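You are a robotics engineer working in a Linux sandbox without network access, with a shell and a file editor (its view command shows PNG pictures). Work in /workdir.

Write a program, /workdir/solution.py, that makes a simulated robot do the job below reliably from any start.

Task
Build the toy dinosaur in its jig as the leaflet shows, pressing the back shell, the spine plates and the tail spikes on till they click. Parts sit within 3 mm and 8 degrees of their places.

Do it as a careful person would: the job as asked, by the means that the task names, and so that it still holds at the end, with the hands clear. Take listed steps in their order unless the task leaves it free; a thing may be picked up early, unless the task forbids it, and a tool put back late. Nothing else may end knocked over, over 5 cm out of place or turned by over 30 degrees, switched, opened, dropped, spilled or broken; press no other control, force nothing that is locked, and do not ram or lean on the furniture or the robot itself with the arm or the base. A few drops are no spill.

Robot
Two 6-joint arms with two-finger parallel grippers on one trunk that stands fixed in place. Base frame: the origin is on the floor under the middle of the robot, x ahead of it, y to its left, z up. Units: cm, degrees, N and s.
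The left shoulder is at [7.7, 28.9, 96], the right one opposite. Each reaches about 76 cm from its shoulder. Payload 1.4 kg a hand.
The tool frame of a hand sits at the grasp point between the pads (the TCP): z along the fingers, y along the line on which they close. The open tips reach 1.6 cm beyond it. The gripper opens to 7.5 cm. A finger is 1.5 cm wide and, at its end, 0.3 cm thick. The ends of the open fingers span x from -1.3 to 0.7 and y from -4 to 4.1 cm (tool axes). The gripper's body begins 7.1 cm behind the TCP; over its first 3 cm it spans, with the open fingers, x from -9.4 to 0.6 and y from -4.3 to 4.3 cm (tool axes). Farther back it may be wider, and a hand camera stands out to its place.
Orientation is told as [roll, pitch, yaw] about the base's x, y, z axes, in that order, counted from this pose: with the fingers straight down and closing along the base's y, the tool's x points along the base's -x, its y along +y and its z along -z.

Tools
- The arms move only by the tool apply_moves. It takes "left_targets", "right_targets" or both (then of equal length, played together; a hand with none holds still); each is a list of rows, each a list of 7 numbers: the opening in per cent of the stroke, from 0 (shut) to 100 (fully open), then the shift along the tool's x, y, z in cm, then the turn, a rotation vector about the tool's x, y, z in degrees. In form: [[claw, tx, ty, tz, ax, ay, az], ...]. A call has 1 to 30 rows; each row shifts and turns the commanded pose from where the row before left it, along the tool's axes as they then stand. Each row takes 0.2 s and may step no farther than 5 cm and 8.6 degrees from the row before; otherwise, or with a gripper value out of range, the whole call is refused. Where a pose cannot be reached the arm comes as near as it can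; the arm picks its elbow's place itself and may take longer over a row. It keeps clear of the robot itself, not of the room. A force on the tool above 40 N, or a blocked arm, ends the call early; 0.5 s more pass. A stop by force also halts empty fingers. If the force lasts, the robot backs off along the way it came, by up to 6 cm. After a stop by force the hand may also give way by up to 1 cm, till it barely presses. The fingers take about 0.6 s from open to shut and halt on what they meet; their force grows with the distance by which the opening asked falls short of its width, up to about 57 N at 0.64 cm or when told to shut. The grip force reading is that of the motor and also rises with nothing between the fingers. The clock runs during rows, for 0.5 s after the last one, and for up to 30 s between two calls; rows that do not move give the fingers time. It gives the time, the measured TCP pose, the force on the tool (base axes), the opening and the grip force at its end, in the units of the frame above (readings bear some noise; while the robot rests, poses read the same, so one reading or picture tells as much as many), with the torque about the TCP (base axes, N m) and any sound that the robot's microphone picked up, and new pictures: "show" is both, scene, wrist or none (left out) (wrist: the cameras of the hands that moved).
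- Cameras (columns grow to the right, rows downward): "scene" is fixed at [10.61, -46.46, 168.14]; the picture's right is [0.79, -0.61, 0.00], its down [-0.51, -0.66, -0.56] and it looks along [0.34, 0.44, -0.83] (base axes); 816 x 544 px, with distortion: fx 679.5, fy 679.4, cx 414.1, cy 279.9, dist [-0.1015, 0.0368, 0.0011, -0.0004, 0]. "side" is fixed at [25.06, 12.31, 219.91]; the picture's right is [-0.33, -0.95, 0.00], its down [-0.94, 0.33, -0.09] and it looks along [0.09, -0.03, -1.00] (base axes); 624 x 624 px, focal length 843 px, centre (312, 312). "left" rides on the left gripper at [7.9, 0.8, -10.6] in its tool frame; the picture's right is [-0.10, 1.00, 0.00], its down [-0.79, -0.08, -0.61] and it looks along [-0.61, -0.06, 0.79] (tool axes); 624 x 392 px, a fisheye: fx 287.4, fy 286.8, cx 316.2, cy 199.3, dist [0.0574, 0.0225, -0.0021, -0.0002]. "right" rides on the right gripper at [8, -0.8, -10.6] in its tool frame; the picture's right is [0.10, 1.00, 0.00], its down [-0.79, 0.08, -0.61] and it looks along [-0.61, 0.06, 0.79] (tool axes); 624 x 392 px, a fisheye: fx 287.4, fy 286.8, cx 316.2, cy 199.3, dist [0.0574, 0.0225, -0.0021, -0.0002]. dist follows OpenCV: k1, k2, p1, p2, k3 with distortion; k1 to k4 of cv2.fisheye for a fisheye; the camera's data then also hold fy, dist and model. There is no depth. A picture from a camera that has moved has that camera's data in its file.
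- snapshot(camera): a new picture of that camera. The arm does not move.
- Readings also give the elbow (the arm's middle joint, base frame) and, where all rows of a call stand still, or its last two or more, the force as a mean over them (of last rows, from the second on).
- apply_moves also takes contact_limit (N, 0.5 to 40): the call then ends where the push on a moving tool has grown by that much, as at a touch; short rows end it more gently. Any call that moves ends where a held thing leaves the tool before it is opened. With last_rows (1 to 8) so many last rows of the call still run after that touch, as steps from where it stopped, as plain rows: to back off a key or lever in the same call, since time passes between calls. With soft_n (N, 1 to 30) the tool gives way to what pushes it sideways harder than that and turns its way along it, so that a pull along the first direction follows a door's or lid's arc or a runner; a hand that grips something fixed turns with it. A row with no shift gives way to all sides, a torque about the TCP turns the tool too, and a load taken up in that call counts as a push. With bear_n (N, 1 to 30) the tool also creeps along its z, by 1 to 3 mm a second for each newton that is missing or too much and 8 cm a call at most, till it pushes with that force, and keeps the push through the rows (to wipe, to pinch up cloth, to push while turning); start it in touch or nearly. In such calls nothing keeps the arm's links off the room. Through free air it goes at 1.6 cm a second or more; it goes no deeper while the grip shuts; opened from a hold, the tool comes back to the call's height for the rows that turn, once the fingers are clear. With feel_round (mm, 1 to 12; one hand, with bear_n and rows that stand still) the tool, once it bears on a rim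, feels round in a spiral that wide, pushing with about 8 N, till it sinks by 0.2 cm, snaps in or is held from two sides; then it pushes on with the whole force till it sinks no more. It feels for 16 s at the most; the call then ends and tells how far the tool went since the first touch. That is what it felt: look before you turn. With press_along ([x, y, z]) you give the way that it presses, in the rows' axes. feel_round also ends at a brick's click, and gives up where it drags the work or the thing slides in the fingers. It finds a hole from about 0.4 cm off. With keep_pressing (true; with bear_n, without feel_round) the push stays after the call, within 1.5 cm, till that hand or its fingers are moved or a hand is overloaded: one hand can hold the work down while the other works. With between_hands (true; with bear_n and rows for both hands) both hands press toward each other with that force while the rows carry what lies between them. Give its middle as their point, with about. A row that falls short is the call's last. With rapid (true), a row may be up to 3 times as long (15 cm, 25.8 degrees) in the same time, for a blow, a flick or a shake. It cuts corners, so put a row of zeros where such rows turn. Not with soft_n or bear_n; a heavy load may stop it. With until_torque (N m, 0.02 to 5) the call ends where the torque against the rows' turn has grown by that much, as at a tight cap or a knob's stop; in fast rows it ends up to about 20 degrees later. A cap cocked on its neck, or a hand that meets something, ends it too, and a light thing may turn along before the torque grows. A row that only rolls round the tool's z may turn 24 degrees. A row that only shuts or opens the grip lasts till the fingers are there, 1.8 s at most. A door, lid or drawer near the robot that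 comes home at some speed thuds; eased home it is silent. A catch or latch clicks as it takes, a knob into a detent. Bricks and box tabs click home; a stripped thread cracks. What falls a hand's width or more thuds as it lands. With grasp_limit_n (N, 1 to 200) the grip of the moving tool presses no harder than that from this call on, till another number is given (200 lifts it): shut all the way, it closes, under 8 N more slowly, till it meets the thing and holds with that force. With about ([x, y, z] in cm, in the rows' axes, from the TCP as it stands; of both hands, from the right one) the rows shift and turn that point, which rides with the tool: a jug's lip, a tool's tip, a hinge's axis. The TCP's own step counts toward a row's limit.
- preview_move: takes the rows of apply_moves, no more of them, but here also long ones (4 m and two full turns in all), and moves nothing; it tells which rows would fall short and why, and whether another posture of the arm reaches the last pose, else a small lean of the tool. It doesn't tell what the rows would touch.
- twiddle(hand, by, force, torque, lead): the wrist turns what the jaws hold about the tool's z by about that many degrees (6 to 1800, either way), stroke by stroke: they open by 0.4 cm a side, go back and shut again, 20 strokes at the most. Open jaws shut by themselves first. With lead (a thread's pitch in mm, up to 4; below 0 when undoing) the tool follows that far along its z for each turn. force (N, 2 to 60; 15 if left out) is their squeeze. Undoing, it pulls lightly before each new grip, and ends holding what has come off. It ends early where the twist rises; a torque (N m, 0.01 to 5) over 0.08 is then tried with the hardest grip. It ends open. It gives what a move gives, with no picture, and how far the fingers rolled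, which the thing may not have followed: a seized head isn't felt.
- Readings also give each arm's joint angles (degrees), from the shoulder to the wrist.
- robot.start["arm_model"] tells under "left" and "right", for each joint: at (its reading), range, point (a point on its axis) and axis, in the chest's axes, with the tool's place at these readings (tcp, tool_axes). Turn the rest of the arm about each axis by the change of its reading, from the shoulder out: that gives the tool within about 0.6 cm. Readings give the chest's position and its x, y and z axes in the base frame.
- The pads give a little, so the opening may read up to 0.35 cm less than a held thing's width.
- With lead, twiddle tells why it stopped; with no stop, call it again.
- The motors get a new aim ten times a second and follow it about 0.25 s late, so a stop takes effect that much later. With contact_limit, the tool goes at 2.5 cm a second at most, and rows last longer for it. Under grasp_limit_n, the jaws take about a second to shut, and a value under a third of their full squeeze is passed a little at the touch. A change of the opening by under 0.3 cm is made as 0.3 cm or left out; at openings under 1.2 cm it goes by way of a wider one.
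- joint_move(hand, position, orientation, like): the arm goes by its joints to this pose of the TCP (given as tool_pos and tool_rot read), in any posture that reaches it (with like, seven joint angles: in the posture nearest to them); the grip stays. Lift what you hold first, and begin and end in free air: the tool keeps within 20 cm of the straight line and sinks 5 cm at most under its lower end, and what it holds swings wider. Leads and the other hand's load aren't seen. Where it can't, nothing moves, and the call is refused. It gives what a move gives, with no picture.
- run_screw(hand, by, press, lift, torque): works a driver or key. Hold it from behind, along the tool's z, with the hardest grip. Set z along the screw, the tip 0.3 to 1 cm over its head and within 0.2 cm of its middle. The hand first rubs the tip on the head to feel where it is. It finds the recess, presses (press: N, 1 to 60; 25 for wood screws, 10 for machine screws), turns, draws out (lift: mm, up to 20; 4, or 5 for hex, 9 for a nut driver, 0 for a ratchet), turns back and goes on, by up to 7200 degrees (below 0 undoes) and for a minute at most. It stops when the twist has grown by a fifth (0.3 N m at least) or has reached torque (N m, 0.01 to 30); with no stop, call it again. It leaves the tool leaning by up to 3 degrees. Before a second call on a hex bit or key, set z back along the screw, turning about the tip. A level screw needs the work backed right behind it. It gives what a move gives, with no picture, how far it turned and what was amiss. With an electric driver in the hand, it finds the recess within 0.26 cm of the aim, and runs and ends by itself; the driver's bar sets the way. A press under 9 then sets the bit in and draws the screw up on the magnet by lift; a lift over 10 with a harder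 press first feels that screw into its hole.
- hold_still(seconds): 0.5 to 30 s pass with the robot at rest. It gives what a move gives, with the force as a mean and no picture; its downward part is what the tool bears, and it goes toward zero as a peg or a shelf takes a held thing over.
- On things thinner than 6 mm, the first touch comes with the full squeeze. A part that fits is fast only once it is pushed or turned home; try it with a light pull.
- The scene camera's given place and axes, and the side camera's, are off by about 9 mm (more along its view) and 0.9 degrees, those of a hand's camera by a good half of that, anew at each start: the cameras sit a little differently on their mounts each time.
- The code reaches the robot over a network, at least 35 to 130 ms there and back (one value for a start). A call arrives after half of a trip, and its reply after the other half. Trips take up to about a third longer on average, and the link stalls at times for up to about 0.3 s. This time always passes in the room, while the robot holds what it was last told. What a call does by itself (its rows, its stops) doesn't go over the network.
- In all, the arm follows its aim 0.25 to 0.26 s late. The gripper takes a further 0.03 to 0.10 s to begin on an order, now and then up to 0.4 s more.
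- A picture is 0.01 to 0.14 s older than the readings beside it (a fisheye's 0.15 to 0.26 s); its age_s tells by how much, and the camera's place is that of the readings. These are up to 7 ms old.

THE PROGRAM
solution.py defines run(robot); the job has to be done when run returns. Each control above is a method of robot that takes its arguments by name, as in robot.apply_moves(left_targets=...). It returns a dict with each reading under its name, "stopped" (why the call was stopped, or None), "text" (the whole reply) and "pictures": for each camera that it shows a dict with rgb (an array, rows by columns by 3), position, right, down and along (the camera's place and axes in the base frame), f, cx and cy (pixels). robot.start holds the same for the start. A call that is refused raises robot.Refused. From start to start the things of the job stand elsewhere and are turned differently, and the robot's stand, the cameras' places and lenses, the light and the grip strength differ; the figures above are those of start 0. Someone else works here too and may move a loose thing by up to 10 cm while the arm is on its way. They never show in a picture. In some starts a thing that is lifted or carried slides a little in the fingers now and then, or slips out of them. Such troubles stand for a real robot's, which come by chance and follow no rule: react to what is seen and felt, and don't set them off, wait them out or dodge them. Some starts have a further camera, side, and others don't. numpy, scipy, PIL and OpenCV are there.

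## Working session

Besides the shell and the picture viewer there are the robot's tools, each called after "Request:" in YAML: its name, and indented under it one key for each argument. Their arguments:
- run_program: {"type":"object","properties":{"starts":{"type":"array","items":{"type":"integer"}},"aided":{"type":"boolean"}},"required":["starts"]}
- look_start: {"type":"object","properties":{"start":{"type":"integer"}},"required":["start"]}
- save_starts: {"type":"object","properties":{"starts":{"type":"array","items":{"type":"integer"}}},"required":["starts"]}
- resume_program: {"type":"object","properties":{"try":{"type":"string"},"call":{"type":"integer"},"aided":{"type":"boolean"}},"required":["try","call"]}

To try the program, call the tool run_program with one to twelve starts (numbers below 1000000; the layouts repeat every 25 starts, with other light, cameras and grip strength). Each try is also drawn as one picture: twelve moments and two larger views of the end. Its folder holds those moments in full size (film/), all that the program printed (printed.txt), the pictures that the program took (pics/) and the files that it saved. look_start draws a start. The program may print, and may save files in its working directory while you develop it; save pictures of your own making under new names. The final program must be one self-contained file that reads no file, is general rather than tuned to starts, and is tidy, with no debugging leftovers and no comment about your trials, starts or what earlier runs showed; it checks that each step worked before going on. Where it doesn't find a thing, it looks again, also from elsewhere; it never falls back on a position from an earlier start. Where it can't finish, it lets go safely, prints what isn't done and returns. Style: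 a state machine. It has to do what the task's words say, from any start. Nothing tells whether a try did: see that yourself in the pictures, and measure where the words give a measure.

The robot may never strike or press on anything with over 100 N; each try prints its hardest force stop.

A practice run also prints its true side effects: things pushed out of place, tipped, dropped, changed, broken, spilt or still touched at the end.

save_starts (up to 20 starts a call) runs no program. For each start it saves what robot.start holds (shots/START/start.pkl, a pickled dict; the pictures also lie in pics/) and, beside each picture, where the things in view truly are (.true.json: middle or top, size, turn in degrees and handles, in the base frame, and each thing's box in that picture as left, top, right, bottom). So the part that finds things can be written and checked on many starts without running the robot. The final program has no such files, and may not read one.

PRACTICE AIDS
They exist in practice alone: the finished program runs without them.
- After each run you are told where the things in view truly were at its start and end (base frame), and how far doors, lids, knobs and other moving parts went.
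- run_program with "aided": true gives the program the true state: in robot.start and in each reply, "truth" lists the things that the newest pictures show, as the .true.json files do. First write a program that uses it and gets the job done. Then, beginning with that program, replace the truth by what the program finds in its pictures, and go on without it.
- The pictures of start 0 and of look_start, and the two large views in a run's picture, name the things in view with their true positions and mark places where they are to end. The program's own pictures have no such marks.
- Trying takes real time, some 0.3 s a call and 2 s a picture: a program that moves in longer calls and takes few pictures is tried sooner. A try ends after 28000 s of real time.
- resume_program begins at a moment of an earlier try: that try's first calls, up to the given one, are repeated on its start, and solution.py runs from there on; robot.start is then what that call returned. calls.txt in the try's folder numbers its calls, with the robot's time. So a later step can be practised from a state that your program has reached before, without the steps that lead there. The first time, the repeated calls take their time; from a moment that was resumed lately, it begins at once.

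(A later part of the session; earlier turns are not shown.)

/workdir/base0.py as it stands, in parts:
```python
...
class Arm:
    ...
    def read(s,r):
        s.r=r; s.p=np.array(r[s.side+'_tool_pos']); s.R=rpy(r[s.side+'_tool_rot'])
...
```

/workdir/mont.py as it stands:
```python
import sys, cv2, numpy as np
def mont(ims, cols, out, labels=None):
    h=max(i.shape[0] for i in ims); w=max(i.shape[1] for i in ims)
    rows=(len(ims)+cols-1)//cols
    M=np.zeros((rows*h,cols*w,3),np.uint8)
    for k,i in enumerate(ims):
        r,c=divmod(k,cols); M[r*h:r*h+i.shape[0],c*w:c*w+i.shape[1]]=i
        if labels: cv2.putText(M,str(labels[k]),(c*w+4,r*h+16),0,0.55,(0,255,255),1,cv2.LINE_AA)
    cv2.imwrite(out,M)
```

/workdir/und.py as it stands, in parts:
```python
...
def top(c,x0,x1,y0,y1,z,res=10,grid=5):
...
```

View /workdir/v/a.png

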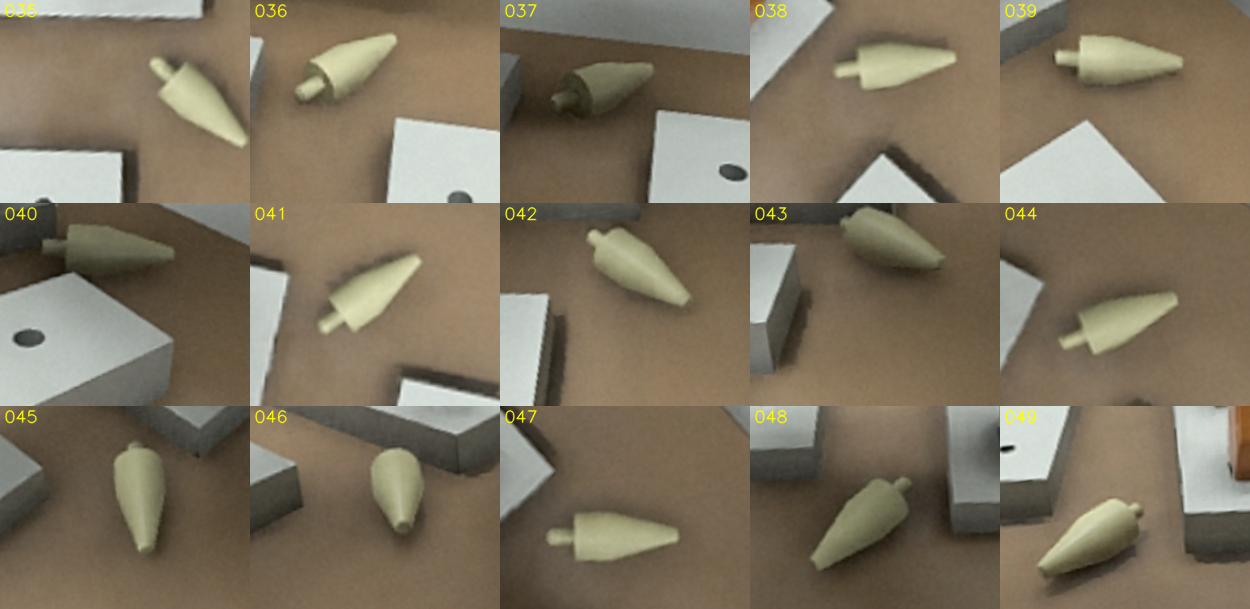

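View /workdir/v/b.png

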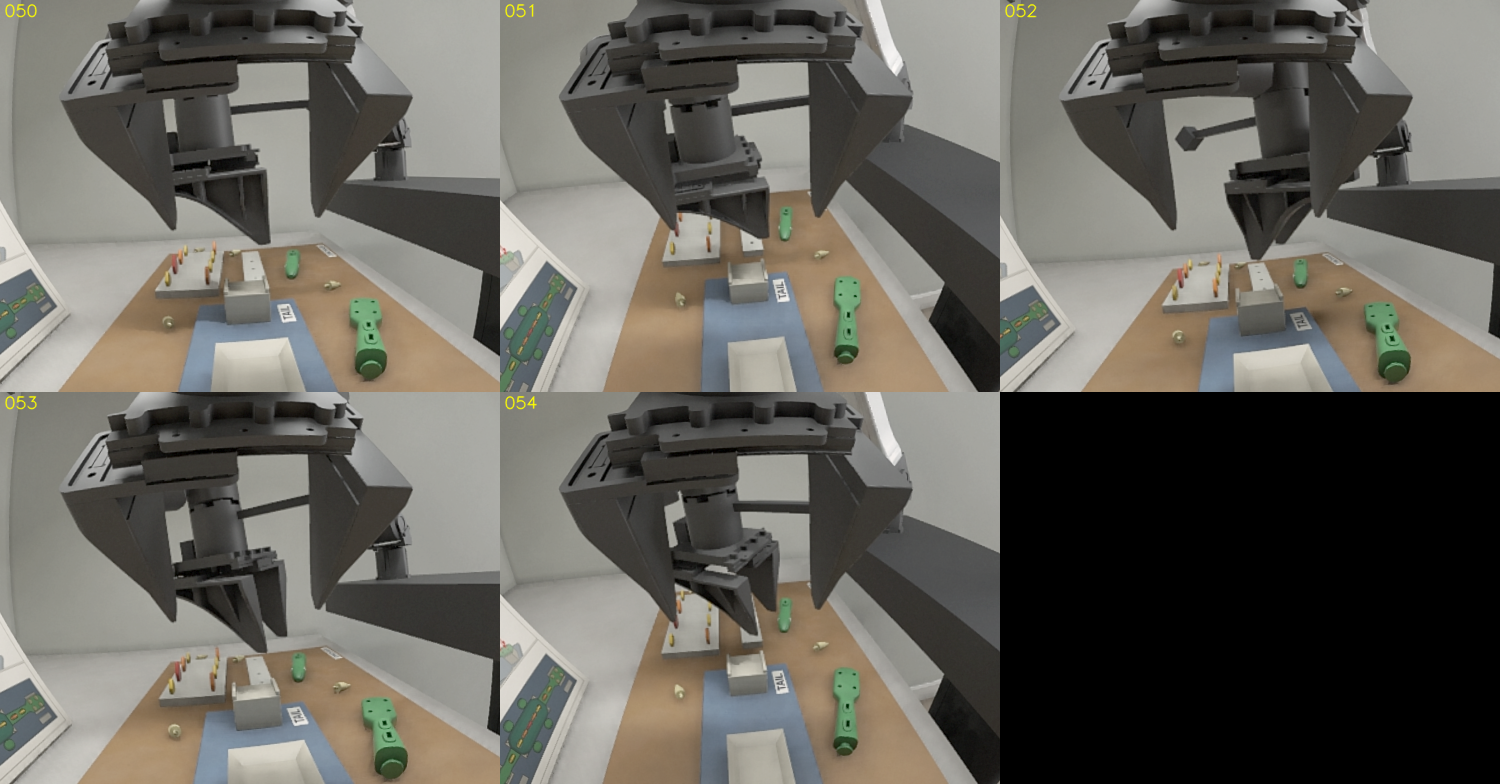

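```bash
mkdir -p /workdir/src /workdir/dev; cd /workdir; cat > src/a_geometry.py <<'E'
"""Builds the toy dinosaur in its jig.

Units are cm, degrees, N and s; poses are 4 x 4 matrices. The "world" frame is
the base frame, pinned to the jig and its table as they are first seen.
"""
import itertools

import cv2
import numpy as np
from scipy import ndimage
from scipy.spatial import ConvexHull


# ---------------------------------------------------------------- geometry

X, Y, Z = np.eye(3)


def unit(v):
    v = np.asarray(v, float)
    return v / np.maximum(np.linalg.norm(v, axis=-1, keepdims=True), 1e-12)


def length(v):
    return float(np.linalg.norm(v))


def rotation(vector):
    """The matrix of a rotation vector given in degrees."""
    return cv2.Rodrigues(np.radians(np.asarray(vector, float)))[0]


def rotation_vector(rot):
    """The rotation vector of a matrix, in degrees."""
    axis = np.array([rot[2, 1] - rot[1, 2], rot[0, 2] - rot[2, 0], rot[1, 0] - rot[0, 1]]) / 2
    sine, cosine = length(axis), (np.trace(rot) - 1) / 2
    if sine < 1e-4 and cosine < 0:
        return np.degrees(cv2.Rodrigues(np.ascontiguousarray(rot))[0].ravel())
    return axis * np.degrees(np.arctan2(sine, cosine)) / max(sine, 1e-12)


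def pose(position=(0, 0, 0), rot=None):
    out = np.eye(4)
    out[:3, 3] = position
    if rot is not None:
        out[:3, :3] = rot
    return out


def turned(vector):
    return pose(rot=rotation(vector))


def inverse(frame):
    return pose(-frame[:3, :3].T @ frame[:3, 3], frame[:3, :3].T)


def carry(frame, points):
    return np.asarray(points, float) @ frame[:3, :3].T + frame[:3, 3]


def shifted(frame, shift):
    return pose(frame[:3, 3] + shift, frame[:3, :3])


def twisted(frame, twist, pivot):
    """The frame shifted by twist[:3] and turned by twist[3:] about a world point."""
    rot = rotation(twist[3:])
    return pose(pivot + twist[:3] + rot @ (frame[:3, 3] - pivot), rot @ frame[:3, :3])


def twist_between(start, end, point=(0, 0, 0)):
    """Shift of a point riding on the frame, and turn, from start to end in world axes."""
    return np.r_[carry(end, point) - carry(start, point),
                 rotation_vector(end[:3, :3] @ start[:3, :3].T)]


def blend(start, end, share):
    return twisted(start, twist_between(start, end) * share, start[:3, 3])


def angle_between(a, b):
    return float(np.degrees(np.arccos(np.clip(unit(a) @ unit(b), -1, 1))))


def heading(vector):
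    return float(np.degrees(np.arctan2(vector[1], vector[0])))


def stiffness(shift, turn, axes=None):
    """The weight matrix of a pose known to these spreads (cm, degrees) along given axes."""
    spread = np.r_[np.broadcast_to(shift, 3), np.broadcast_to(turn, 3)]
    basis = np.kron(np.eye(2), np.eye(3) if axes is None else axes)
    return basis @ np.diag(spread ** -2.0) @ basis.T


class Shape:
    """A union of painted convex pieces. Rims are outlines of faces that border on a hollow."""

    def __init__(self, pieces, rims=()):
        vertices, planes, edges, sides, paints = [], [], [], [], []
        for points, paint in pieces:
            hull = ConvexHull(points)
            first = sum(map(len, vertices))
            face, corner = np.nonzero(hull.neighbors > np.arange(len(hull.simplices))[:, None])
            normals = hull.equations[np.c_[face, hull.neighbors[face, corner]], :3]
            bent = (normals[:, 0] * normals[:, 1]).sum(1) < 1 - 1e-9
            ends = hull.simplices[face[:, None], (corner[:, None] + [1, 2]) % 3]
            edges.append(ends[bent] + first)
            sides.append(normals[bent])
            paints.append(np.full(bent.sum(), paint))
            planes.append(np.unique(hull.equations.round(6), axis=0))
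            vertices.append(np.asarray(points, float))
        self.paints = np.array([paint for _, paint in pieces])
        self.centres = np.array([(v.min(0) + v.max(0)) / 2 for v in vertices])
        self.radii = np.array([np.linalg.norm(v - c, axis=1).max()
                               for v, c in zip(vertices, self.centres)])
        most = max(map(len, planes))
        self.planes = np.array([np.resize(p, (most, 4)) for p in planes], np.float32)
        self.corners = np.vstack(vertices)
        self.centre = (self.corners.min(0) + self.corners.max(0)) / 2
        self.radius = np.linalg.norm(self.corners - self.centre, axis=1).max()
        solid_edges = sum(map(len, edges))
        for line, normal in rims:
            line = np.asarray(line, float)
            index = np.arange(len(line) - 1) + sum(map(len, vertices))
            away = unit(np.cross(np.diff(line, axis=0), normal))
            edges.append(np.c_[index, index + 1])
            sides.append(np.stack([np.broadcast_to(normal, away.shape), away], 1))
            paints.append(np.full(len(index), pieces[0][1]))
            vertices.append(line)
        self.vertices, self.edges = np.vstack(vertices), np.vstack(edges)
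        self.sides, self.edge_paints = np.vstack(sides), np.concatenate(paints)
        self.is_rim = np.arange(len(self.edges)) >= solid_edges

    def first_hit(self, eye, rays):
        """Distance to, and paint of, what each unit ray from the eye meets first."""
        depth, paint = np.full(len(rays), np.inf), np.full(len(rays), -1)
        to_centre = self.centres - eye
        ahead = rays @ to_centre.T
        spare = (to_centre ** 2).sum(1) - self.radii ** 2
        ray, piece = np.nonzero((spare < 0) | (ahead > 0) & (ahead ** 2 > spare))
        if len(ray):
            height = (self.planes[..., :3] @ eye + self.planes[..., 3]).astype(np.float32)[piece]
            slope = (self.planes[piece, :, :3] @ rays[ray, :, None].astype(np.float32))[..., 0]
            cross = -height / np.where(slope == 0, 1e-9, slope)
            enter = np.where(slope < 0, cross, -np.inf).max(1)
            leave = np.where(slope >= 0, cross, np.inf).min(1)
            hit = np.nonzero((enter < leave) & (enter > 0))[0]
            hit = hit[np.argsort(-enter[hit])]
            depth[ray[hit]], paint[ray[hit]] = enter[hit], self.paints[piece[hit]]
        return depth, paint

    def clearance(self, points, limit):
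        """A lower bound of each point's distance from the shape, cut off at the limit."""
        out = np.full(len(points), float(limit))
        apart = ((points[:, None] - self.centres) ** 2).sum(2)
        point, piece = np.nonzero(apart < (self.radii + limit) ** 2)
        if len(point):
            planes = self.planes[piece]
            height = (planes[..., :3] @ points[point, :, None].astype(np.float32))[..., 0]
            np.minimum.at(out, point, (height + planes[..., 3]).max(1))
        return out


class Body:
    """A shape at a pose. Fitting moves it about its pivot, held by its prior."""

    def __init__(self, shape, frame, name=""):
        self.shape, self.pose, self.name = shape, frame, name
        self.pivot = shape.centre
        self.prior = None

    @property
    def centre(self):
        return carry(self.pose, self.shape.centre)
E
cat > src/c_fitting.py <<'E'


# ---------------------------------------------------------------- pictures and fitting

class View:
    """One picture of a hand camera, with the camera's pose in the world."""

    def __init__(self, picture, frame, balance=(0.0, 0.0)):
        self.image = picture["rgb"].astype(np.float32)
        self.focal = np.array([picture["f"], picture.get("fy", picture["f"])])
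        self.middle = np.array([picture["cx"], picture["cy"]])
        self.bend = np.r_[picture["dist"][3::-1], 1.0]
        self.size = np.array(self.image.shape[1::-1])
        self.pose, self.balance = frame, np.asarray(balance)
        self.pivot = np.array([0.0, 0.0, 13.0])
        self.prior = None
        self.blockers = []

    @property
    def eye(self):
        return self.pose[:3, 3]

    def project(self, points):
        local = (points - self.eye) @ self.pose[:3, :3]
        across = np.maximum(np.hypot(local[..., 0], local[..., 1]), 1e-9)
        angle = np.minimum(np.arctan2(across, local[..., 2]), 1.5)
        scale = angle * np.polyval(self.bend, angle ** 2) / across
        return local[..., :2] * scale[..., None] * self.focal + self.middle

    def rays(self, pixels):
        flat = (np.asarray(pixels, float) - self.middle) / self.focal
        radius = np.maximum(np.linalg.norm(flat, axis=-1, keepdims=True), 1e-9)
        angle = radius
        for _ in range(8):
            angle = radius / np.polyval(self.bend, angle ** 2)
        return np.concatenate([flat / radius * np.sin(angle), np.cos(angle)], -1) @ self.pose[:3, :3].T

    def on_level(self, pixels, height):
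        rays = self.rays(pixels)
        return self.eye + rays * ((height - self.eye[2]) / np.minimum(rays[..., 2:], -1e-3))

    def contains(self, pixels, margin=4):
        inside = ((pixels > margin) & (pixels < self.size - 1 - margin)).all(-1)
        return inside & (np.linalg.norm(pixels - self.size / 2, axis=-1) < LENS_CIRCLE - margin)

    def sample(self, pixels):
        pixels = pixels.astype(np.float32)
        return cv2.remap(self.image, pixels[..., 0], pixels[..., 1], cv2.INTER_LINEAR,
                         borderMode=cv2.BORDER_REPLICATE)


def first_hit(bodies, eye, rays):
    """Distance, paint and index of the body that each ray meets first."""
    depth, paint, which = np.full(len(rays), np.inf), np.full(len(rays), -1), np.full(len(rays), -1)
    for index, body in enumerate(bodies):
        to_centre = body.centre - eye
        ahead, spare = rays @ to_centre, to_centre @ to_centre - body.shape.radius ** 2
        near = np.nonzero((spare < 0) | (ahead > 0) & (ahead ** 2 > spare))[0]
        if len(near):
            met, colour = body.shape.first_hit(carry(inverse(body.pose), eye), rays[near] @ body.pose[:3, :3])
            first = met < depth[near]
            near = near[first]
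            depth[near], paint[near], which[near] = met[first], colour[first], index
    return depth, paint, which


class Outline:
    """The points of a body's contour that a view should show, and the edges found near them."""

    def __init__(self, view, body, scene, most=400):
        self.view, self.body, shape = view, body, body.shape
        eye = carry(inverse(body.pose), view.eye)
        start, end = shape.vertices[shape.edges[:, 0]], shape.vertices[shape.edges[:, 1]]
        facing = ((eye - start)[:, None] * shape.sides).sum(2) > 0
        edge = np.nonzero(np.where(shape.is_rim, facing[:, 0], facing[:, 0] != facing[:, 1]))[0]
        start, end = start[edge], end[edge]
        spans = np.cumsum(np.linalg.norm(unit(start - eye) - unit(end - eye), axis=1)) * view.focal[0]
        self.spacing = max(1.5, spans[-1] / (3 * most))
        marks = np.arange(self.spacing / 2, spans[-1], self.spacing)
        slot = np.searchsorted(spans, marks)
        share = 1 - (spans[slot] - marks) / np.diff(spans, prepend=0)[slot]
        edge, along = edge[slot], (end - start)[slot]
        points = start[slot] + along * share[:, None]
        rim = shape.is_rim[edge]
        outward = unit(np.cross(along, points - eye))
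        hint = np.where(rim[:, None], shape.sides[edge, 1], shape.sides[edge].sum(1))
        outward *= np.sign((outward * hint).sum(1))[:, None]
        outward = outward @ body.pose[:3, :3].T

        world = carry(body.pose, points)
        keep = np.nonzero(view.contains(view.project(world)))[0]
        keep = keep[self._visible(world[keep], outward[keep], rim[keep], shape.edge_paints[edge[keep]], scene)]
        if len(keep) > most:
            self.spacing *= len(keep) / most
            keep = keep[np.linspace(0, len(keep) - 1, most).astype(int)]
        self.points, self.edge, self.share, self.rim = points[keep], edge[keep], share[keep], rim[keep]
        self.paint = shape.edge_paints[self.edge]
        self.pixels = view.project(world[keep])
        tangent = unit(view.project(world[keep] + 0.01 * unit(along[keep]) @ body.pose[:3, :3].T) - self.pixels)
        normals = tangent[:, ::-1] * [1, -1]
        push = view.project(world[keep] + 0.01 * outward[keep]) - self.pixels
        self.normals = normals * np.sign((normals * push).sum(1))[:, None]
        self.swell = 0.0
        self.support = np.zeros(len(keep))

    def __len__(self):
        return len(self.points)

    def _visible(self, world, outward, rim, paint, scene):
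        eye = self.view.eye
        distance = np.linalg.norm(world - eye, axis=1)
        pixel = distance / self.view.focal[0]
        step = outward * (np.where(rim, 0.8, 1.6) * pixel)[:, None]
        bodies = [self.body] + [b for b in [*scene, *self.view.blockers] if b is not self.body]
        hits = first_hit(bodies, eye, unit(np.vstack([world - step, world + step]) - eye))
        (near, far), (own_paint, other_paint), (owner, other) = (h.reshape(2, -1) for h in hits)
        slack = 0.12 + 6 * pixel
        clear = (owner == 0) & (own_paint == paint) & (far > distance - slack)
        return clear & np.where(rim, (near > distance - slack) & (other == 0),
                                (other_paint != paint) & (near > distance - 3 * slack))

    def search(self, reach):
        """Finds the likeliest edges within reach (pixels) along each normal."""
        step = 0.5 if reach <= 8 else 1.0
        gap = int(round(2 / step))
        offsets = np.arange(-reach - 3, reach + 3.01, step)
        line = self.pixels[:, None] + offsets[:, None] * self.normals[:, None]
        side = (self.normals[:, ::-1] * [1, -1])[:, None]
        profile = sum(self.view.sample(line + k * side) for k in (-1, 0, 1)) / 3
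        slope = ndimage.gaussian_filter1d(profile, 0.8 / step, axis=1, order=1) / step
        inner, outer = np.roll(profile, gap, 1), np.roll(profile, -gap, 1)
        grey = slope.mean(2)
        strength = np.sqrt(0.5 * grey ** 2 + 2 * ((slope - grey[..., None]) ** 2).sum(2))
        contrast = strength / ((inner + outer).mean(2) / 2 + 25)
        match = paint_match(profile, self.paint[:, None], self.view.balance)
        within, beyond = np.roll(match, gap, 1), np.roll(match, -gap, 1)
        score = contrast ** 2 / (contrast ** 2 + 0.03 ** 2) * np.where(
            self.rim[:, None], within * (grey < 0), within * (1 - 0.8 * beyond))
        before, after = np.roll(strength, 1, 1), np.roll(strength, -1, 1)
        score *= (strength > before) & (strength >= after) & (np.abs(offsets) <= reach)
        score *= self.view.contains(line, 1)
        best = np.argsort(-score, axis=1)[:, :3]
        refined = offsets + step * np.clip((after - before) / np.maximum(
            4 * strength - 2 * (before + after), 1e-6), -0.5, 0.5)
        self.found = np.take_along_axis(refined, best, 1)
        self.scores = np.take_along_axis(score, best, 1)

    def equations(self, spread):
        """World points, their pixel gradients, the misses and the weights at this spread."""
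        view, world = self.view, carry(self.body.pose, self.points)
        pixels = view.project(world + 1e-3 * np.vstack([np.zeros(3), np.eye(3)])[:, None])
        across = ((pixels - self.pixels) * self.normals).sum(2)
        gradient = (across[1:] - across[0]).T * 1e3
        misses = self.found - (across[0] + self.swell * ~self.rim)[:, None]
        odds = self.scores * np.exp(-0.5 * (misses / spread) ** 2)
        self.support = odds.max(1)
        total = odds.sum(1) + 1e-12
        weight = total / (total + 0.15) * min(self.spacing, 8) / 8 / (0.45 * spread) ** 2
        return world, gradient, (odds * misses).sum(1) / total, weight


def adjust(outlines, free, spread):
    """One Gauss-Newton step on the free views and bodies. Returns their joint weight matrix."""
    size = 6 * len(free)
    normal, rhs = np.eye(size + len(outlines)) * 1e-6, np.zeros(size + len(outlines))
    slots = {id(item): 6 * k for k, item in enumerate(free)}
    for k, outline in enumerate(outlines):
        world, gradient, miss, weight = outline.equations(spread)
        columns, blocks = [size + k], [~outline.rim[:, None]]
        for item, sign in ((outline.body, 1), (outline.view, -1)):
            if id(item) in slots:
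                lever = np.radians(np.cross(world - carry(item.pose, item.pivot), gradient))
                columns += range(slots[id(item)], slots[id(item)] + 6)
                blocks += [sign * gradient, sign * lever]
        jacobian = np.hstack(blocks)
        normal[np.ix_(columns, columns)] += jacobian.T @ (jacobian * weight[:, None])
        rhs[columns] += jacobian.T @ (miss * weight)
        normal[size + k, size + k] += EDGE_SWELL ** -2
        rhs[size + k] -= outline.swell * EDGE_SWELL ** -2
    for k, item in enumerate(free):
        expected, weights = item.prior
        normal[6 * k:6 * k + 6, 6 * k:6 * k + 6] += weights
        rhs[6 * k:6 * k + 6] += weights @ twist_between(item.pose, expected, item.pivot)
    step = np.linalg.solve(normal, rhs)
    for k, item in enumerate(free):
        item.pose = twisted(item.pose, step[6 * k:6 * k + 6], carry(item.pose, item.pivot))
    for k, outline in enumerate(outlines):
        outline.swell += step[size + k]
    return normal


def fit(pairs, free, scene, reaches=(10, 4), most=400):
    """Moves the free views and bodies till each (view, body) pair's contour lies on the edges."""
    for reach in reaches:
        outlines = [o for o in (Outline(view, body, scene, most) for view, body in pairs) if len(o)]
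        for outline in outlines:
            outline.search(reach)
        for spread in np.geomspace(0.6 * reach, max(0.8, 0.12 * reach), 6):
            normal = adjust(outlines, free, spread)
    covariance = np.linalg.inv(normal)
    for k, item in enumerate(free):
        item.covariance = covariance[6 * k:6 * k + 6, 6 * k:6 * k + 6]
    return outlines


def support(outlines, body=None):
    """The share of the expected contour that the pictures bear out."""
    chosen = [o for o in outlines if body is None or o.body is body]
    return sum(o.support.sum() * o.spacing for o in chosen) / max(sum(len(o) * o.spacing for o in chosen), 20)
E
python3 - <<'E'
from und import *; from mont import *
import glob
def L(f): return pickle.load(open(f,'rb'))[0]
c=L('runs/007_start11/x001_ownleft.pkl'); print(np.where(c['rgb'][0].sum(1)>30)[0][[0,-1]],np.where(c['rgb'][:,0].sum(1)>30)[0][[0,-1]],np.where(c['rgb'][-1].sum(1)>30)[0][[0,-1]])
im=top(L('runs/007_start11/x017_wide.pkl'),15,58,-42,52,72.8,15,grid=2)
cv2.imwrite('v/a.png',im)
E
```

```text
[ 23 610] [ 37 362] [ 17 615]
```

View /workdir/v/a.png

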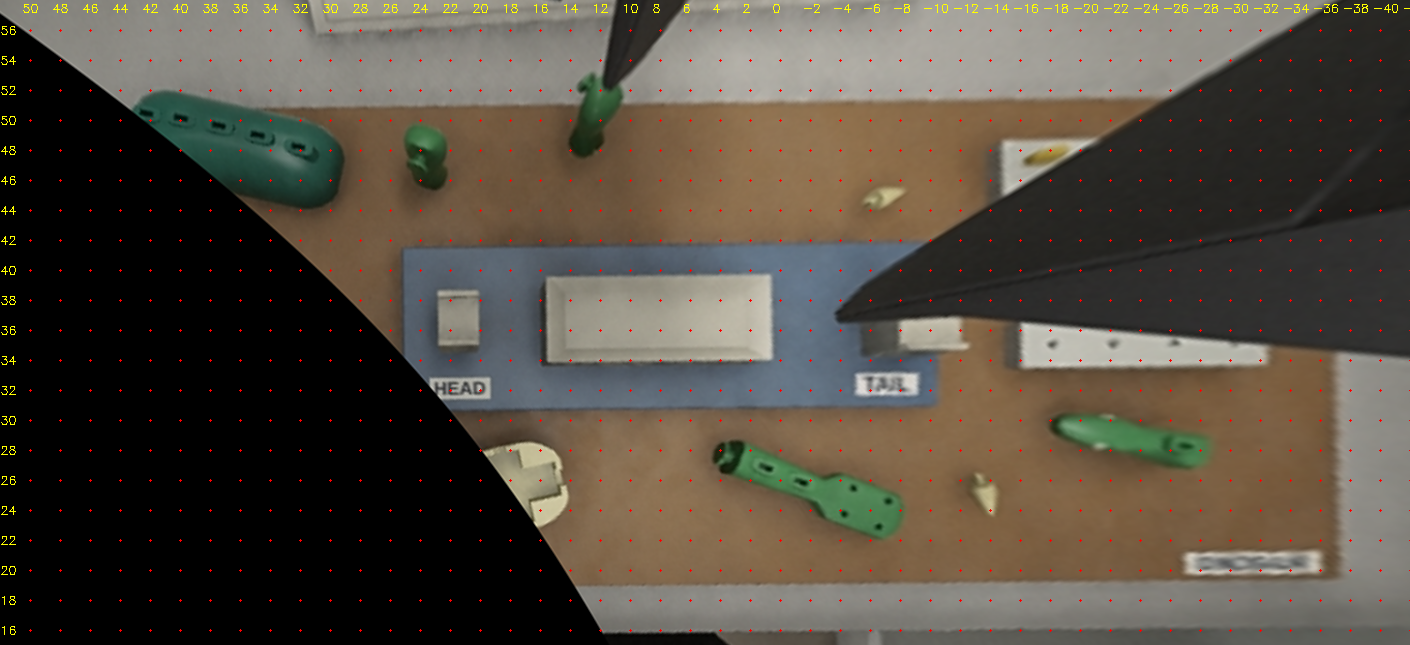

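```bash
cd /workdir; cat > src/b0_paints.py <<'E'


# ---------------------------------------------------------------- colours

MAT, BLUE, WHITE, GREEN, TEAL, CREAM, YELLOW, ORANGE, RED, DARK, GREY = range(11)
# Per paint: log(red / green), log(blue / green), and how far a sample may stray from that hue.
PAINTS = np.array([(0.23, -0.30, 0.09), (-0.20, 0.22, 0.10), (0.01, -0.06, 0.09), (-0.62, -0.58, 0.16),
                   (-0.68, -0.14, 0.16), (0.02, -0.28, 0.09), (0.14, -1.10, 0.16), (0.52, -0.75, 0.18),
                   (0.95, 0.0, 0.22), (0.0, 0.0, 0.15), (0.0, 0.0, 0.09)])
LENS_CIRCLE = 345
EDGE_SWELL = 0.3


def chroma(rgb):
    logs = np.log(np.maximum(rgb, 0) + 10.0)
    return logs[..., ::2] - logs[..., 1:2]


def paint_match(rgb, paint, balance):
    """How well colours suit a paint, from 0 to 1, whatever their brightness."""
    seen, hue, width = chroma(rgb) - balance, PAINTS[paint, :2], PAINTS[paint, 2]
    share = (seen * hue).sum(-1) / np.maximum((hue ** 2).sum(-1), 1e-6)
    nearest = np.clip(share, 0.7, 1.5)[..., None] * hue
    return np.exp(-0.5 * ((seen - nearest) ** 2).sum(-1) / width ** 2)
E
cat > dev/lib.py <<'E'
import sys,glob,pickle,os,json,time
sys.path.insert(0,'/workdir')
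os.environ.setdefault('OMP_NUM_THREADS','1'); os.environ.setdefault('OPENBLAS_NUM_THREADS','1')
for _f in sorted(glob.glob('/workdir/src/*.py')): exec(compile(open(_f).read(),_f,'exec'))
from mont import mont
np.set_printoptions(precision=3,suppress=True,linewidth=170)
def campose(p):
    u,_,v=np.linalg.svd(np.array([p['right'],p['down'],p['along']]).T); return pose(p['position'],u@v)
def greyworld(rgb):
    c=chroma(rgb[::3,::3].astype(float)).reshape(-1,2); b=rgb[::3,::3].mean(2).ravel()
    c=c[(b>90)&(b<235)]; m=np.zeros(2)
    for r in (.2,.12,.07,.05):
        k=np.linalg.norm(c-m,axis=1)<r
        if k.sum()>50: m=np.median(c[k],0)
    return m
def draw(view,outlines,scale=3,box=None,found=False,gamma=.8):
    if box is None:
        P=np.vstack([view.project(carry(o.body.pose,o.points)) for o in outlines]); box=np.r_[P.min(0)-8,P.max(0)+8]
    x0,y0,x1,y1=np.clip(box,0,[624,392,624,392]).astype(int)
    im=(255*(view.image[y0:y1,x0:x1,::-1]/255)**gamma).astype(np.uint8)
    if scale>20: scale=scale/max(im.shape[:2])
    im=cv2.resize(im,None,fx=scale,fy=scale,interpolation=cv2.INTER_CUBIC)
    for o in outlines:
        for p,s in zip(view.project(carry(o.body.pose,o.points)),o.support):
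            q=((p-[x0,y0]+.5)*scale-.5)*16
            cv2.circle(im,(int(q[0]),int(q[1])),14,(255,255,0) if s>.3 else (0,0,255),-1,cv2.LINE_AA,4)
    return im
E
cat > dev/ba.py <<'E'
from lib import *
def bundle(groups,P,build,keys,rounds,prior=None,verbose=True,most=500):
    """groups: list of dict(views, bodies{name:Body}, free(list of bodies)); build(P)->{name:Shape}"""
    P0=dict(P) if prior is None else prior
    for reach,spread in rounds:
        S=build(P); dV={}
        for k in keys:
            Q=dict(P);Q[k]+=1e-3; S2=build(Q,True)
            dV[k]={n:(S2[n]-S[n].vertices)*1e3 for n in S2 if np.abs(S2[n]-S[n].vertices).max()>0}
        free=[];outl=[]
        for g in groups:
            for b in g['bodies']:
                if b.name in S: b.shape=S[b.name]
            free+=g['views']+g['free']
            for v in g['views']:
                for b in g['bodies']:
                    if getattr(b,'hide',0): continue
                    o=Outline(v,b,g['bodies'],most)
                    if len(o): o.search(reach); outl.append(o)
        nk=len(keys); slots={id(f):nk+6*i for i,f in enumerate(free)}; n=nk+6*len(free)
        for o in outl:
            e=o.body.shape.edges[o.edge]; o.dk=[i for i,k in enumerate(keys) if o.body.name in dV[k]]
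            o.dP=np.array([dV[keys[i]][o.body.name][e[:,0]]*(1-o.share[:,None])+dV[keys[i]][o.body.name][e[:,1]]*o.share[:,None] for i in o.dk]).reshape(-1,len(o),3)
        for sp in np.geomspace(max(spread,reach*.5),spread,4):
            H=np.eye(n)*1e-6;r=np.zeros(n);rs=[]
            for o in outl:
                w,g,m,wt=o.equations(sp); cols=list(o.dk); bl=[np.einsum('knj,nj->nk',o.dP,g@o.body.pose[:3,:3])]
                for it,sg in ((o.body,1),(o.view,-1)):
                    if id(it) in slots:
                        cols+=range(slots[id(it)],slots[id(it)]+6); bl+=[sg*g,sg*np.radians(np.cross(w-carry(it.pose,it.pivot),g))]
                J=np.hstack(bl); H[np.ix_(cols,cols)]+=J.T@(J*wt[:,None]); r[cols]+=J.T@(m*wt); rs.append(m[o.support>.2])
            for i,k in enumerate(keys): H[i,i]+=1/.25**2; r[i]+=(P0[k]-P[k])/.25**2
            for f in free:
                s=slots[id(f)]; H[s:s+6,s:s+6]+=f.prior[1]; r[s:s+6]+=f.prior[1]@twist_between(f.pose,f.prior[0],f.pivot)
            d=np.linalg.solve(H,r)
            for i,k in enumerate(keys): P[k]+=d[i]
            for o in outl: o.points=o.points+np.einsum('k,knj->nj',d[o.dk],o.dP)
            for f in free: s=slots[id(f)]; f.pose=twisted(f.pose,d[s:s+6],carry(f.pose,f.pivot))
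        if verbose: print('reach',reach,'rms %.3f'%np.sqrt(np.mean(np.concatenate(rs)**2)),'support %.3f'%support(outl),flush=True)
    sd=np.sqrt(np.diag(np.linalg.inv(H)))[:nk]
    if verbose: print(', '.join('%s %.3f%s'%(k,P[k],'' if s<.02 else '(%.2f)'%s) for k,s in zip(keys,sd)))
    return outl
def box(x0,x1,y0,y1,z0,z1): return np.array(list(itertools.product((x0,x1),(y0,y1),(z0,z1))),float)
def mk(d,vonly):
    if vonly: return {n:np.vstack([np.asarray(p,float) for p,_ in a[0]]+[np.asarray(l,float) for l,_ in (a[1] if len(a)>1 else [])]) for n,a in d.items()}
    return {n:Shape(*a) for n,a in d.items()}
def circle(c,r,n=12):
    a=-np.linspace(0,2*np.pi,n+1); return np.c_[c[0]+r*np.cos(a),c[1]+r*np.sin(a),a*0+c[2]]
def coarse(view,bodies,scene,R=40):
    O=[o for o in (Outline(view,b,scene,150) for b in bodies) if len(o)]
    for o in O: o.search(R)
    N=np.vstack([o.normals for o in O]);F=np.vstack([o.found for o in O]);S=np.vstack([o.scores*o.spacing for o in O])
    g=np.array(list(itertools.product(np.arange(-R,R+1,2.),repeat=2)))
    sc=(S*np.exp(-.5*((F-(g@N.T)[...,None])/4)**2)).max(2).sum(1); du=g[sc.argmax()]
    c=np.vstack([o.pixels for o in O]).mean(0); a,b=view.rays(c+du),view.rays(c)
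    view.pose=twisted(view.pose,np.r_[0,0,0,np.degrees(np.cross(a,b))],view.eye)
def load(pat):
    out=[]
    for f in sorted(glob.glob('/workdir/runs/'+pat)):
        p,r=pickle.load(open(f,'rb')); v=View(p,campose(p),greyworld(p['rgb'])); v.name=f.split('/')[-1][:-4]; v.r=r; v.read=v.pose.copy()
        v.side=min(('left','right'),key=lambda s:abs(length(v.eye-r[s+'_tool_pos'])-13.3))
        v.prior=(v.pose.copy(),stiffness(1.5,4)); out.append(v)
    for s in ('left','right'):
        b=[v.balance for v in out if v.side==s]
        for v in out:
            if v.side==s: v.balance=np.median(b,0)
    return out
E
cat > dev/m_static.py <<'E'
from ba import *
P=dict(mx0=-16.5,mx1=14.5,my0=-46,my1=38,bx0=-5.3,bx1=5.3,by0=-18.5,by1=15.5,bz=.8,cx=2.5,cy=6.6,cz=3.5,
 hx=1.55,hy0=11,hy1=13.3,hz=3.7,hr=.4,hw=.3,tx=2.05,ty0=-17,ty1=-13.8,tz=4,tr=.4,tw=.3,
 l1x0=-4.8,l1x1=-3.4,l1y0=10,l1y1=14,l2x0=-4.8,l2x1=-3.4,l2y0=-17.5,l2y1=-13.5,l3x0=-16,l3x1=-14.5,l3y0=-45,l3y1=-36,
 rx0=3.7,rx1=11.8,ry0=-41.8,ry1=-23.2,rz=1.2,sx0=-2.5,sx1=.5,sy0=-40.5,sy1=-24.5,sz=1.2,shx=-1,shy=-32.5,shp=4,shr=.22)
def build(P,vonly=False):
    p=type('p',(),P)
    jig=[(box(-p.cx,p.cx,-p.cy,p.cy,p.bz,p.cz),WHITE),(box(p.bx0,p.bx1,p.by0,p.by1,0,p.bz),BLUE),
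      (box(-p.hx,p.hx,p.hy0,p.hy1,p.bz,p.hz),WHITE),(box(-p.tx,p.tx,p.ty0,p.ty1,p.bz,p.tz),WHITE)]
    for s in (1,-1):
        jig+=[(box(s*p.hx,s*(p.hx-p.hw),p.hy0,p.hy1,p.hz,p.hz+p.hr),WHITE),(box(s*p.tx,s*(p.tx-p.tw),p.ty0,p.ty1,p.tz,p.tz+p.tr),WHITE)]
    jig+=[(box(p.l1x0,p.l1x1,p.l1y0,p.l1y1,p.bz,p.bz+.01),WHITE),(box(p.l2x0,p.l2x1,p.l2y0,p.l2y1,p.bz,p.bz+.01),WHITE)]
    mat=[(box(p.mx0,p.mx1,p.my0,p.my1,-.8,0),MAT),(box(p.l3x0,p.l3x1,p.l3y0,p.l3y1,0,.01),WHITE)]
    racks=[(box(p.rx0,p.rx1,p.ry0,p.ry1,0,p.rz),WHITE),(box(p.sx0,p.sx1,p.sy0,p.sy1,0,p.sz),WHITE)]
    holes=[(circle((p.shx,p.shy+k*p.shp,p.sz),p.shr),Z) for k in (-1.5,-.5,.5,1.5)]
    return mk(dict(jig=(jig,),mat=(mat,),racks=(racks,holes)),vonly)
if __name__=='__main__':
    V=load('007_start11/x*wide.pkl')
    V2=load('006_start11/x*jig*.pkl')+load('006_start11/x*rack.pkl')+load('007_start11/x*spikeA.pkl')[::2]
    for v in V2: v.balance=[w.balance for w in V if w.side==v.side][0]
    S=build(P); B=[Body(S[n],pose((36,9,72.8)),n) for n in S]
    for v in V:
        coarse(v,B,B); fit([(v,b) for b in B],[v],B,(20,10))
    G=[dict(views=V,bodies=B,free=[])]
    O=bundle(G,P,build,list(P),[(14,3),(10,2),(6,1.2),(4,.8)])
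    mont([draw(v,[o for o in O if o.view is v],1,(0,0,624,392)) for v in V[::4]+V[-1:]],2,'../v/a.png')
    pickle.dump((P,{v.name:v.pose for v in V}),open('static1.pkl','wb'))
E
cd dev; time python3 m_static.py
```

```text
reach 14 rms 0.762 support 0.711
reach 10 rms 0.564 support 0.708
reach 6 rms 0.412 support 0.689
reach 4 rms 0.337 support 0.658
mx0 -17.069(0.03), mx1 15.067(0.03), my0 -46.182(0.09), my1 37.851(0.08), bx0 -5.319, bx1 5.309, by0 -18.909(0.04), by1 15.532(0.03), bz 0.923, cx 2.533, cy 6.703, cz 3.692, hx 1.604, hy0 10.812(0.02), hy1 13.211(0.03), hz 4.081(0.02), hr 0.388(0.03), hw 0.327(0.02), tx 2.151, ty0 -17.582(0.03), ty1 -14.066(0.03), tz 4.204, tr 0.295, tw 0.339(0.02), l1x0 -4.645, l1x1 -3.224, l1y0 9.981(0.03), l1y1 13.947(0.03), l2x0 -4.637, l2x1 -3.219, l2y0 -17.667(0.04), l2y1 -13.702(0.03), l3x0 -16.611(0.03), l3x1 -15.217(0.03), l3y0 -44.810(0.09), l3y1 -35.929(0.08), rx0 3.451, rx1 11.676(0.02), ry0 -41.742(0.08), ry1 -23.315(0.05), rz 1.216, sx0 -2.878, sx1 -0.020, sy0 -39.896(0.08), sy1 -24.270(0.05), sz 1.167, shx -1.485, shy -32.097(0.06), shp 3.912, shr 0.232
real	0m4.052s
user	0m3.563s
sys	0m0.411s
```

View /workdir/v/a.png

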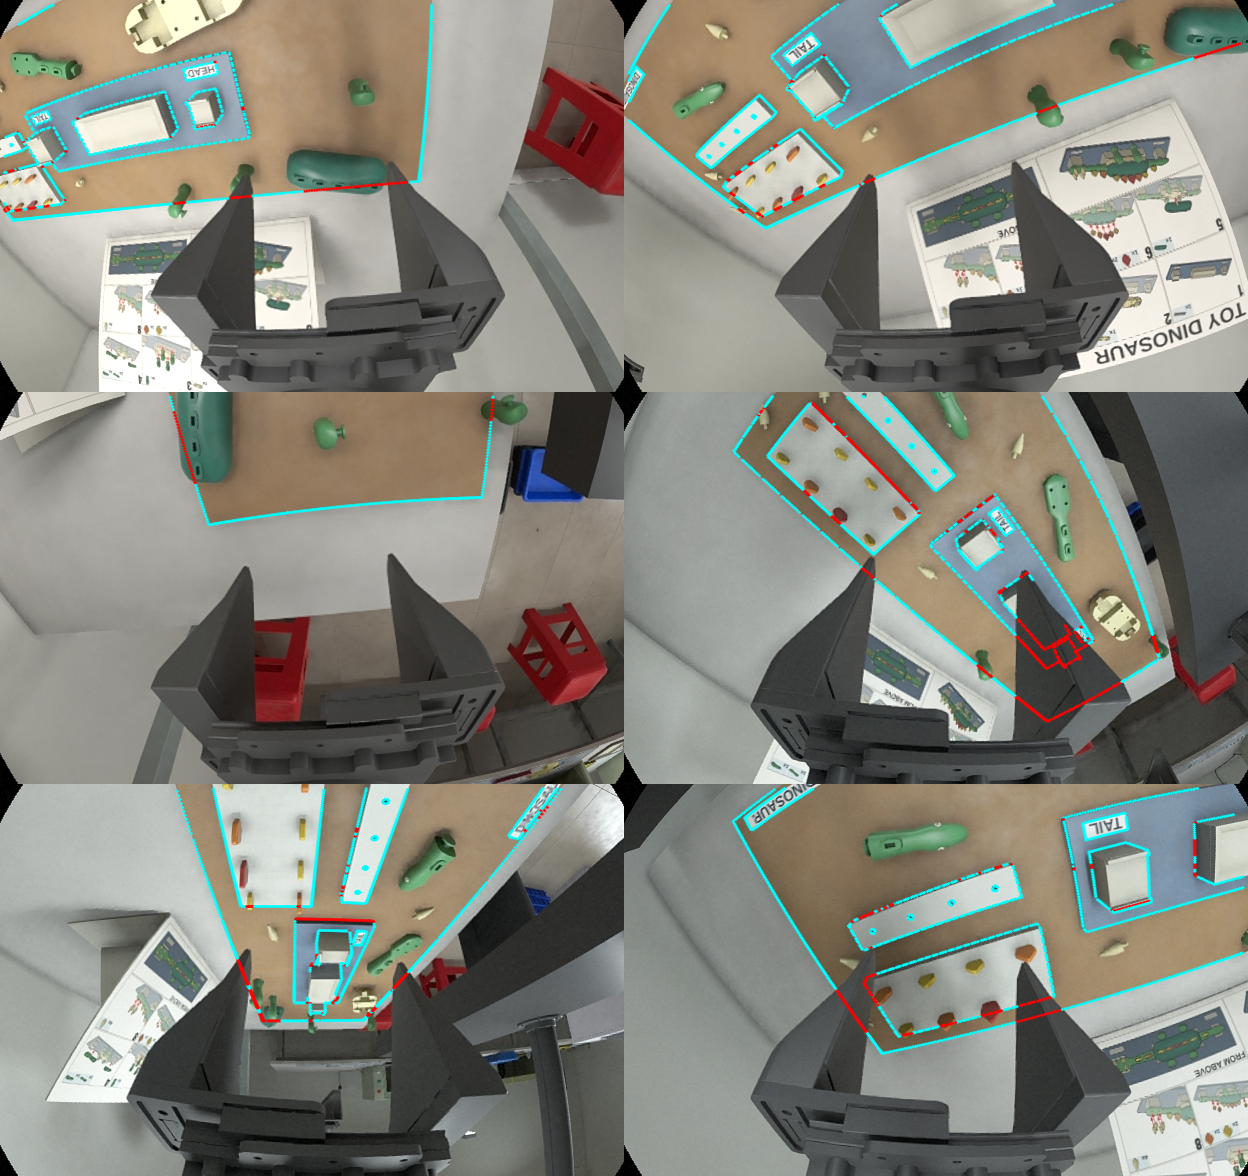

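```bash
cd /workdir; python3 - <<'E'
from und import *; from mont import *
import glob
def L(f): return pickle.load(open(f,'rb'))
def g(f,box,s,grid=20):
    c,r=L('runs/007_start11/'+f+'.pkl'); print(f,r['left_width'],r['right_width'])
    im=c['rgb'][box[1]:box[3],box[0]:box[2],::-1]; im=np.clip(255*(im/170.)**.8,0,255).astype(np.uint8)
    im=cv2.resize(im,None,fx=s,fy=s,interpolation=cv2.INTER_CUBIC)
    for x in range(-(-box[0]//grid)*grid,box[2],grid):
        cv2.putText(im,str(x),(int((x-box[0])*s)-10,10),0,.35,(0,255,255))
        for y in range(-(-box[1]//grid)*grid,box[3],grid):
            cv2.circle(im,(int((x-box[0]+.5)*s),int((y-box[1]+.5)*s)),1,(0,0,255),-1); cv2.putText(im,str(y),(0,int((y-box[1])*s)+4),0,.35,(0,255,255))
    return im
a=g('x001_ownleft',(140,150,520,392),2.4);b=g('x005_ownleft',(200,150,460,392),2.4)
c=g('x050_grip',(285,130,400,320),3.6,10);d=g('x052_grip',(190,120,385,320),3.4,10);e=g('x054_grip',(275,130,420,320),3.4,10)
def hs(l):
    h=max(i.shape[0] for i in l); o=np.hstack([np.pad(i,((0,h-i.shape[0]),(0,0),(0,0))) for i in l]); return np.pad(o,((0,0),(0,1600-o.shape[1]),(0,0)))
cv2.imwrite('v/a.png',np.vstack([hs([a,b]),hs([c,d,e])]))
for f in sorted(glob.glob('runs/007_start11/x*own*')): r=L(f)[1]; print(r['left_width'],r['right_width'],end='; ')
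E
```

```text
x001_ownleft 7.49 7.49
x005_ownleft 0.82 7.49
x050_grip 7.49 4.49
x052_grip 7.49 4.49
x054_grip 7.49 4.49
7.49 7.49; 5.62 7.49; 3.78 7.49; 1.91 7.49; 0.82 7.49; 0.0 7.49; 7.49 7.49; 7.49 7.49; 7.49 5.62; 7.49 3.78; 7.49 1.91; 7.49 0.82; 7.49 0.0; 7.49 7.49; 
```

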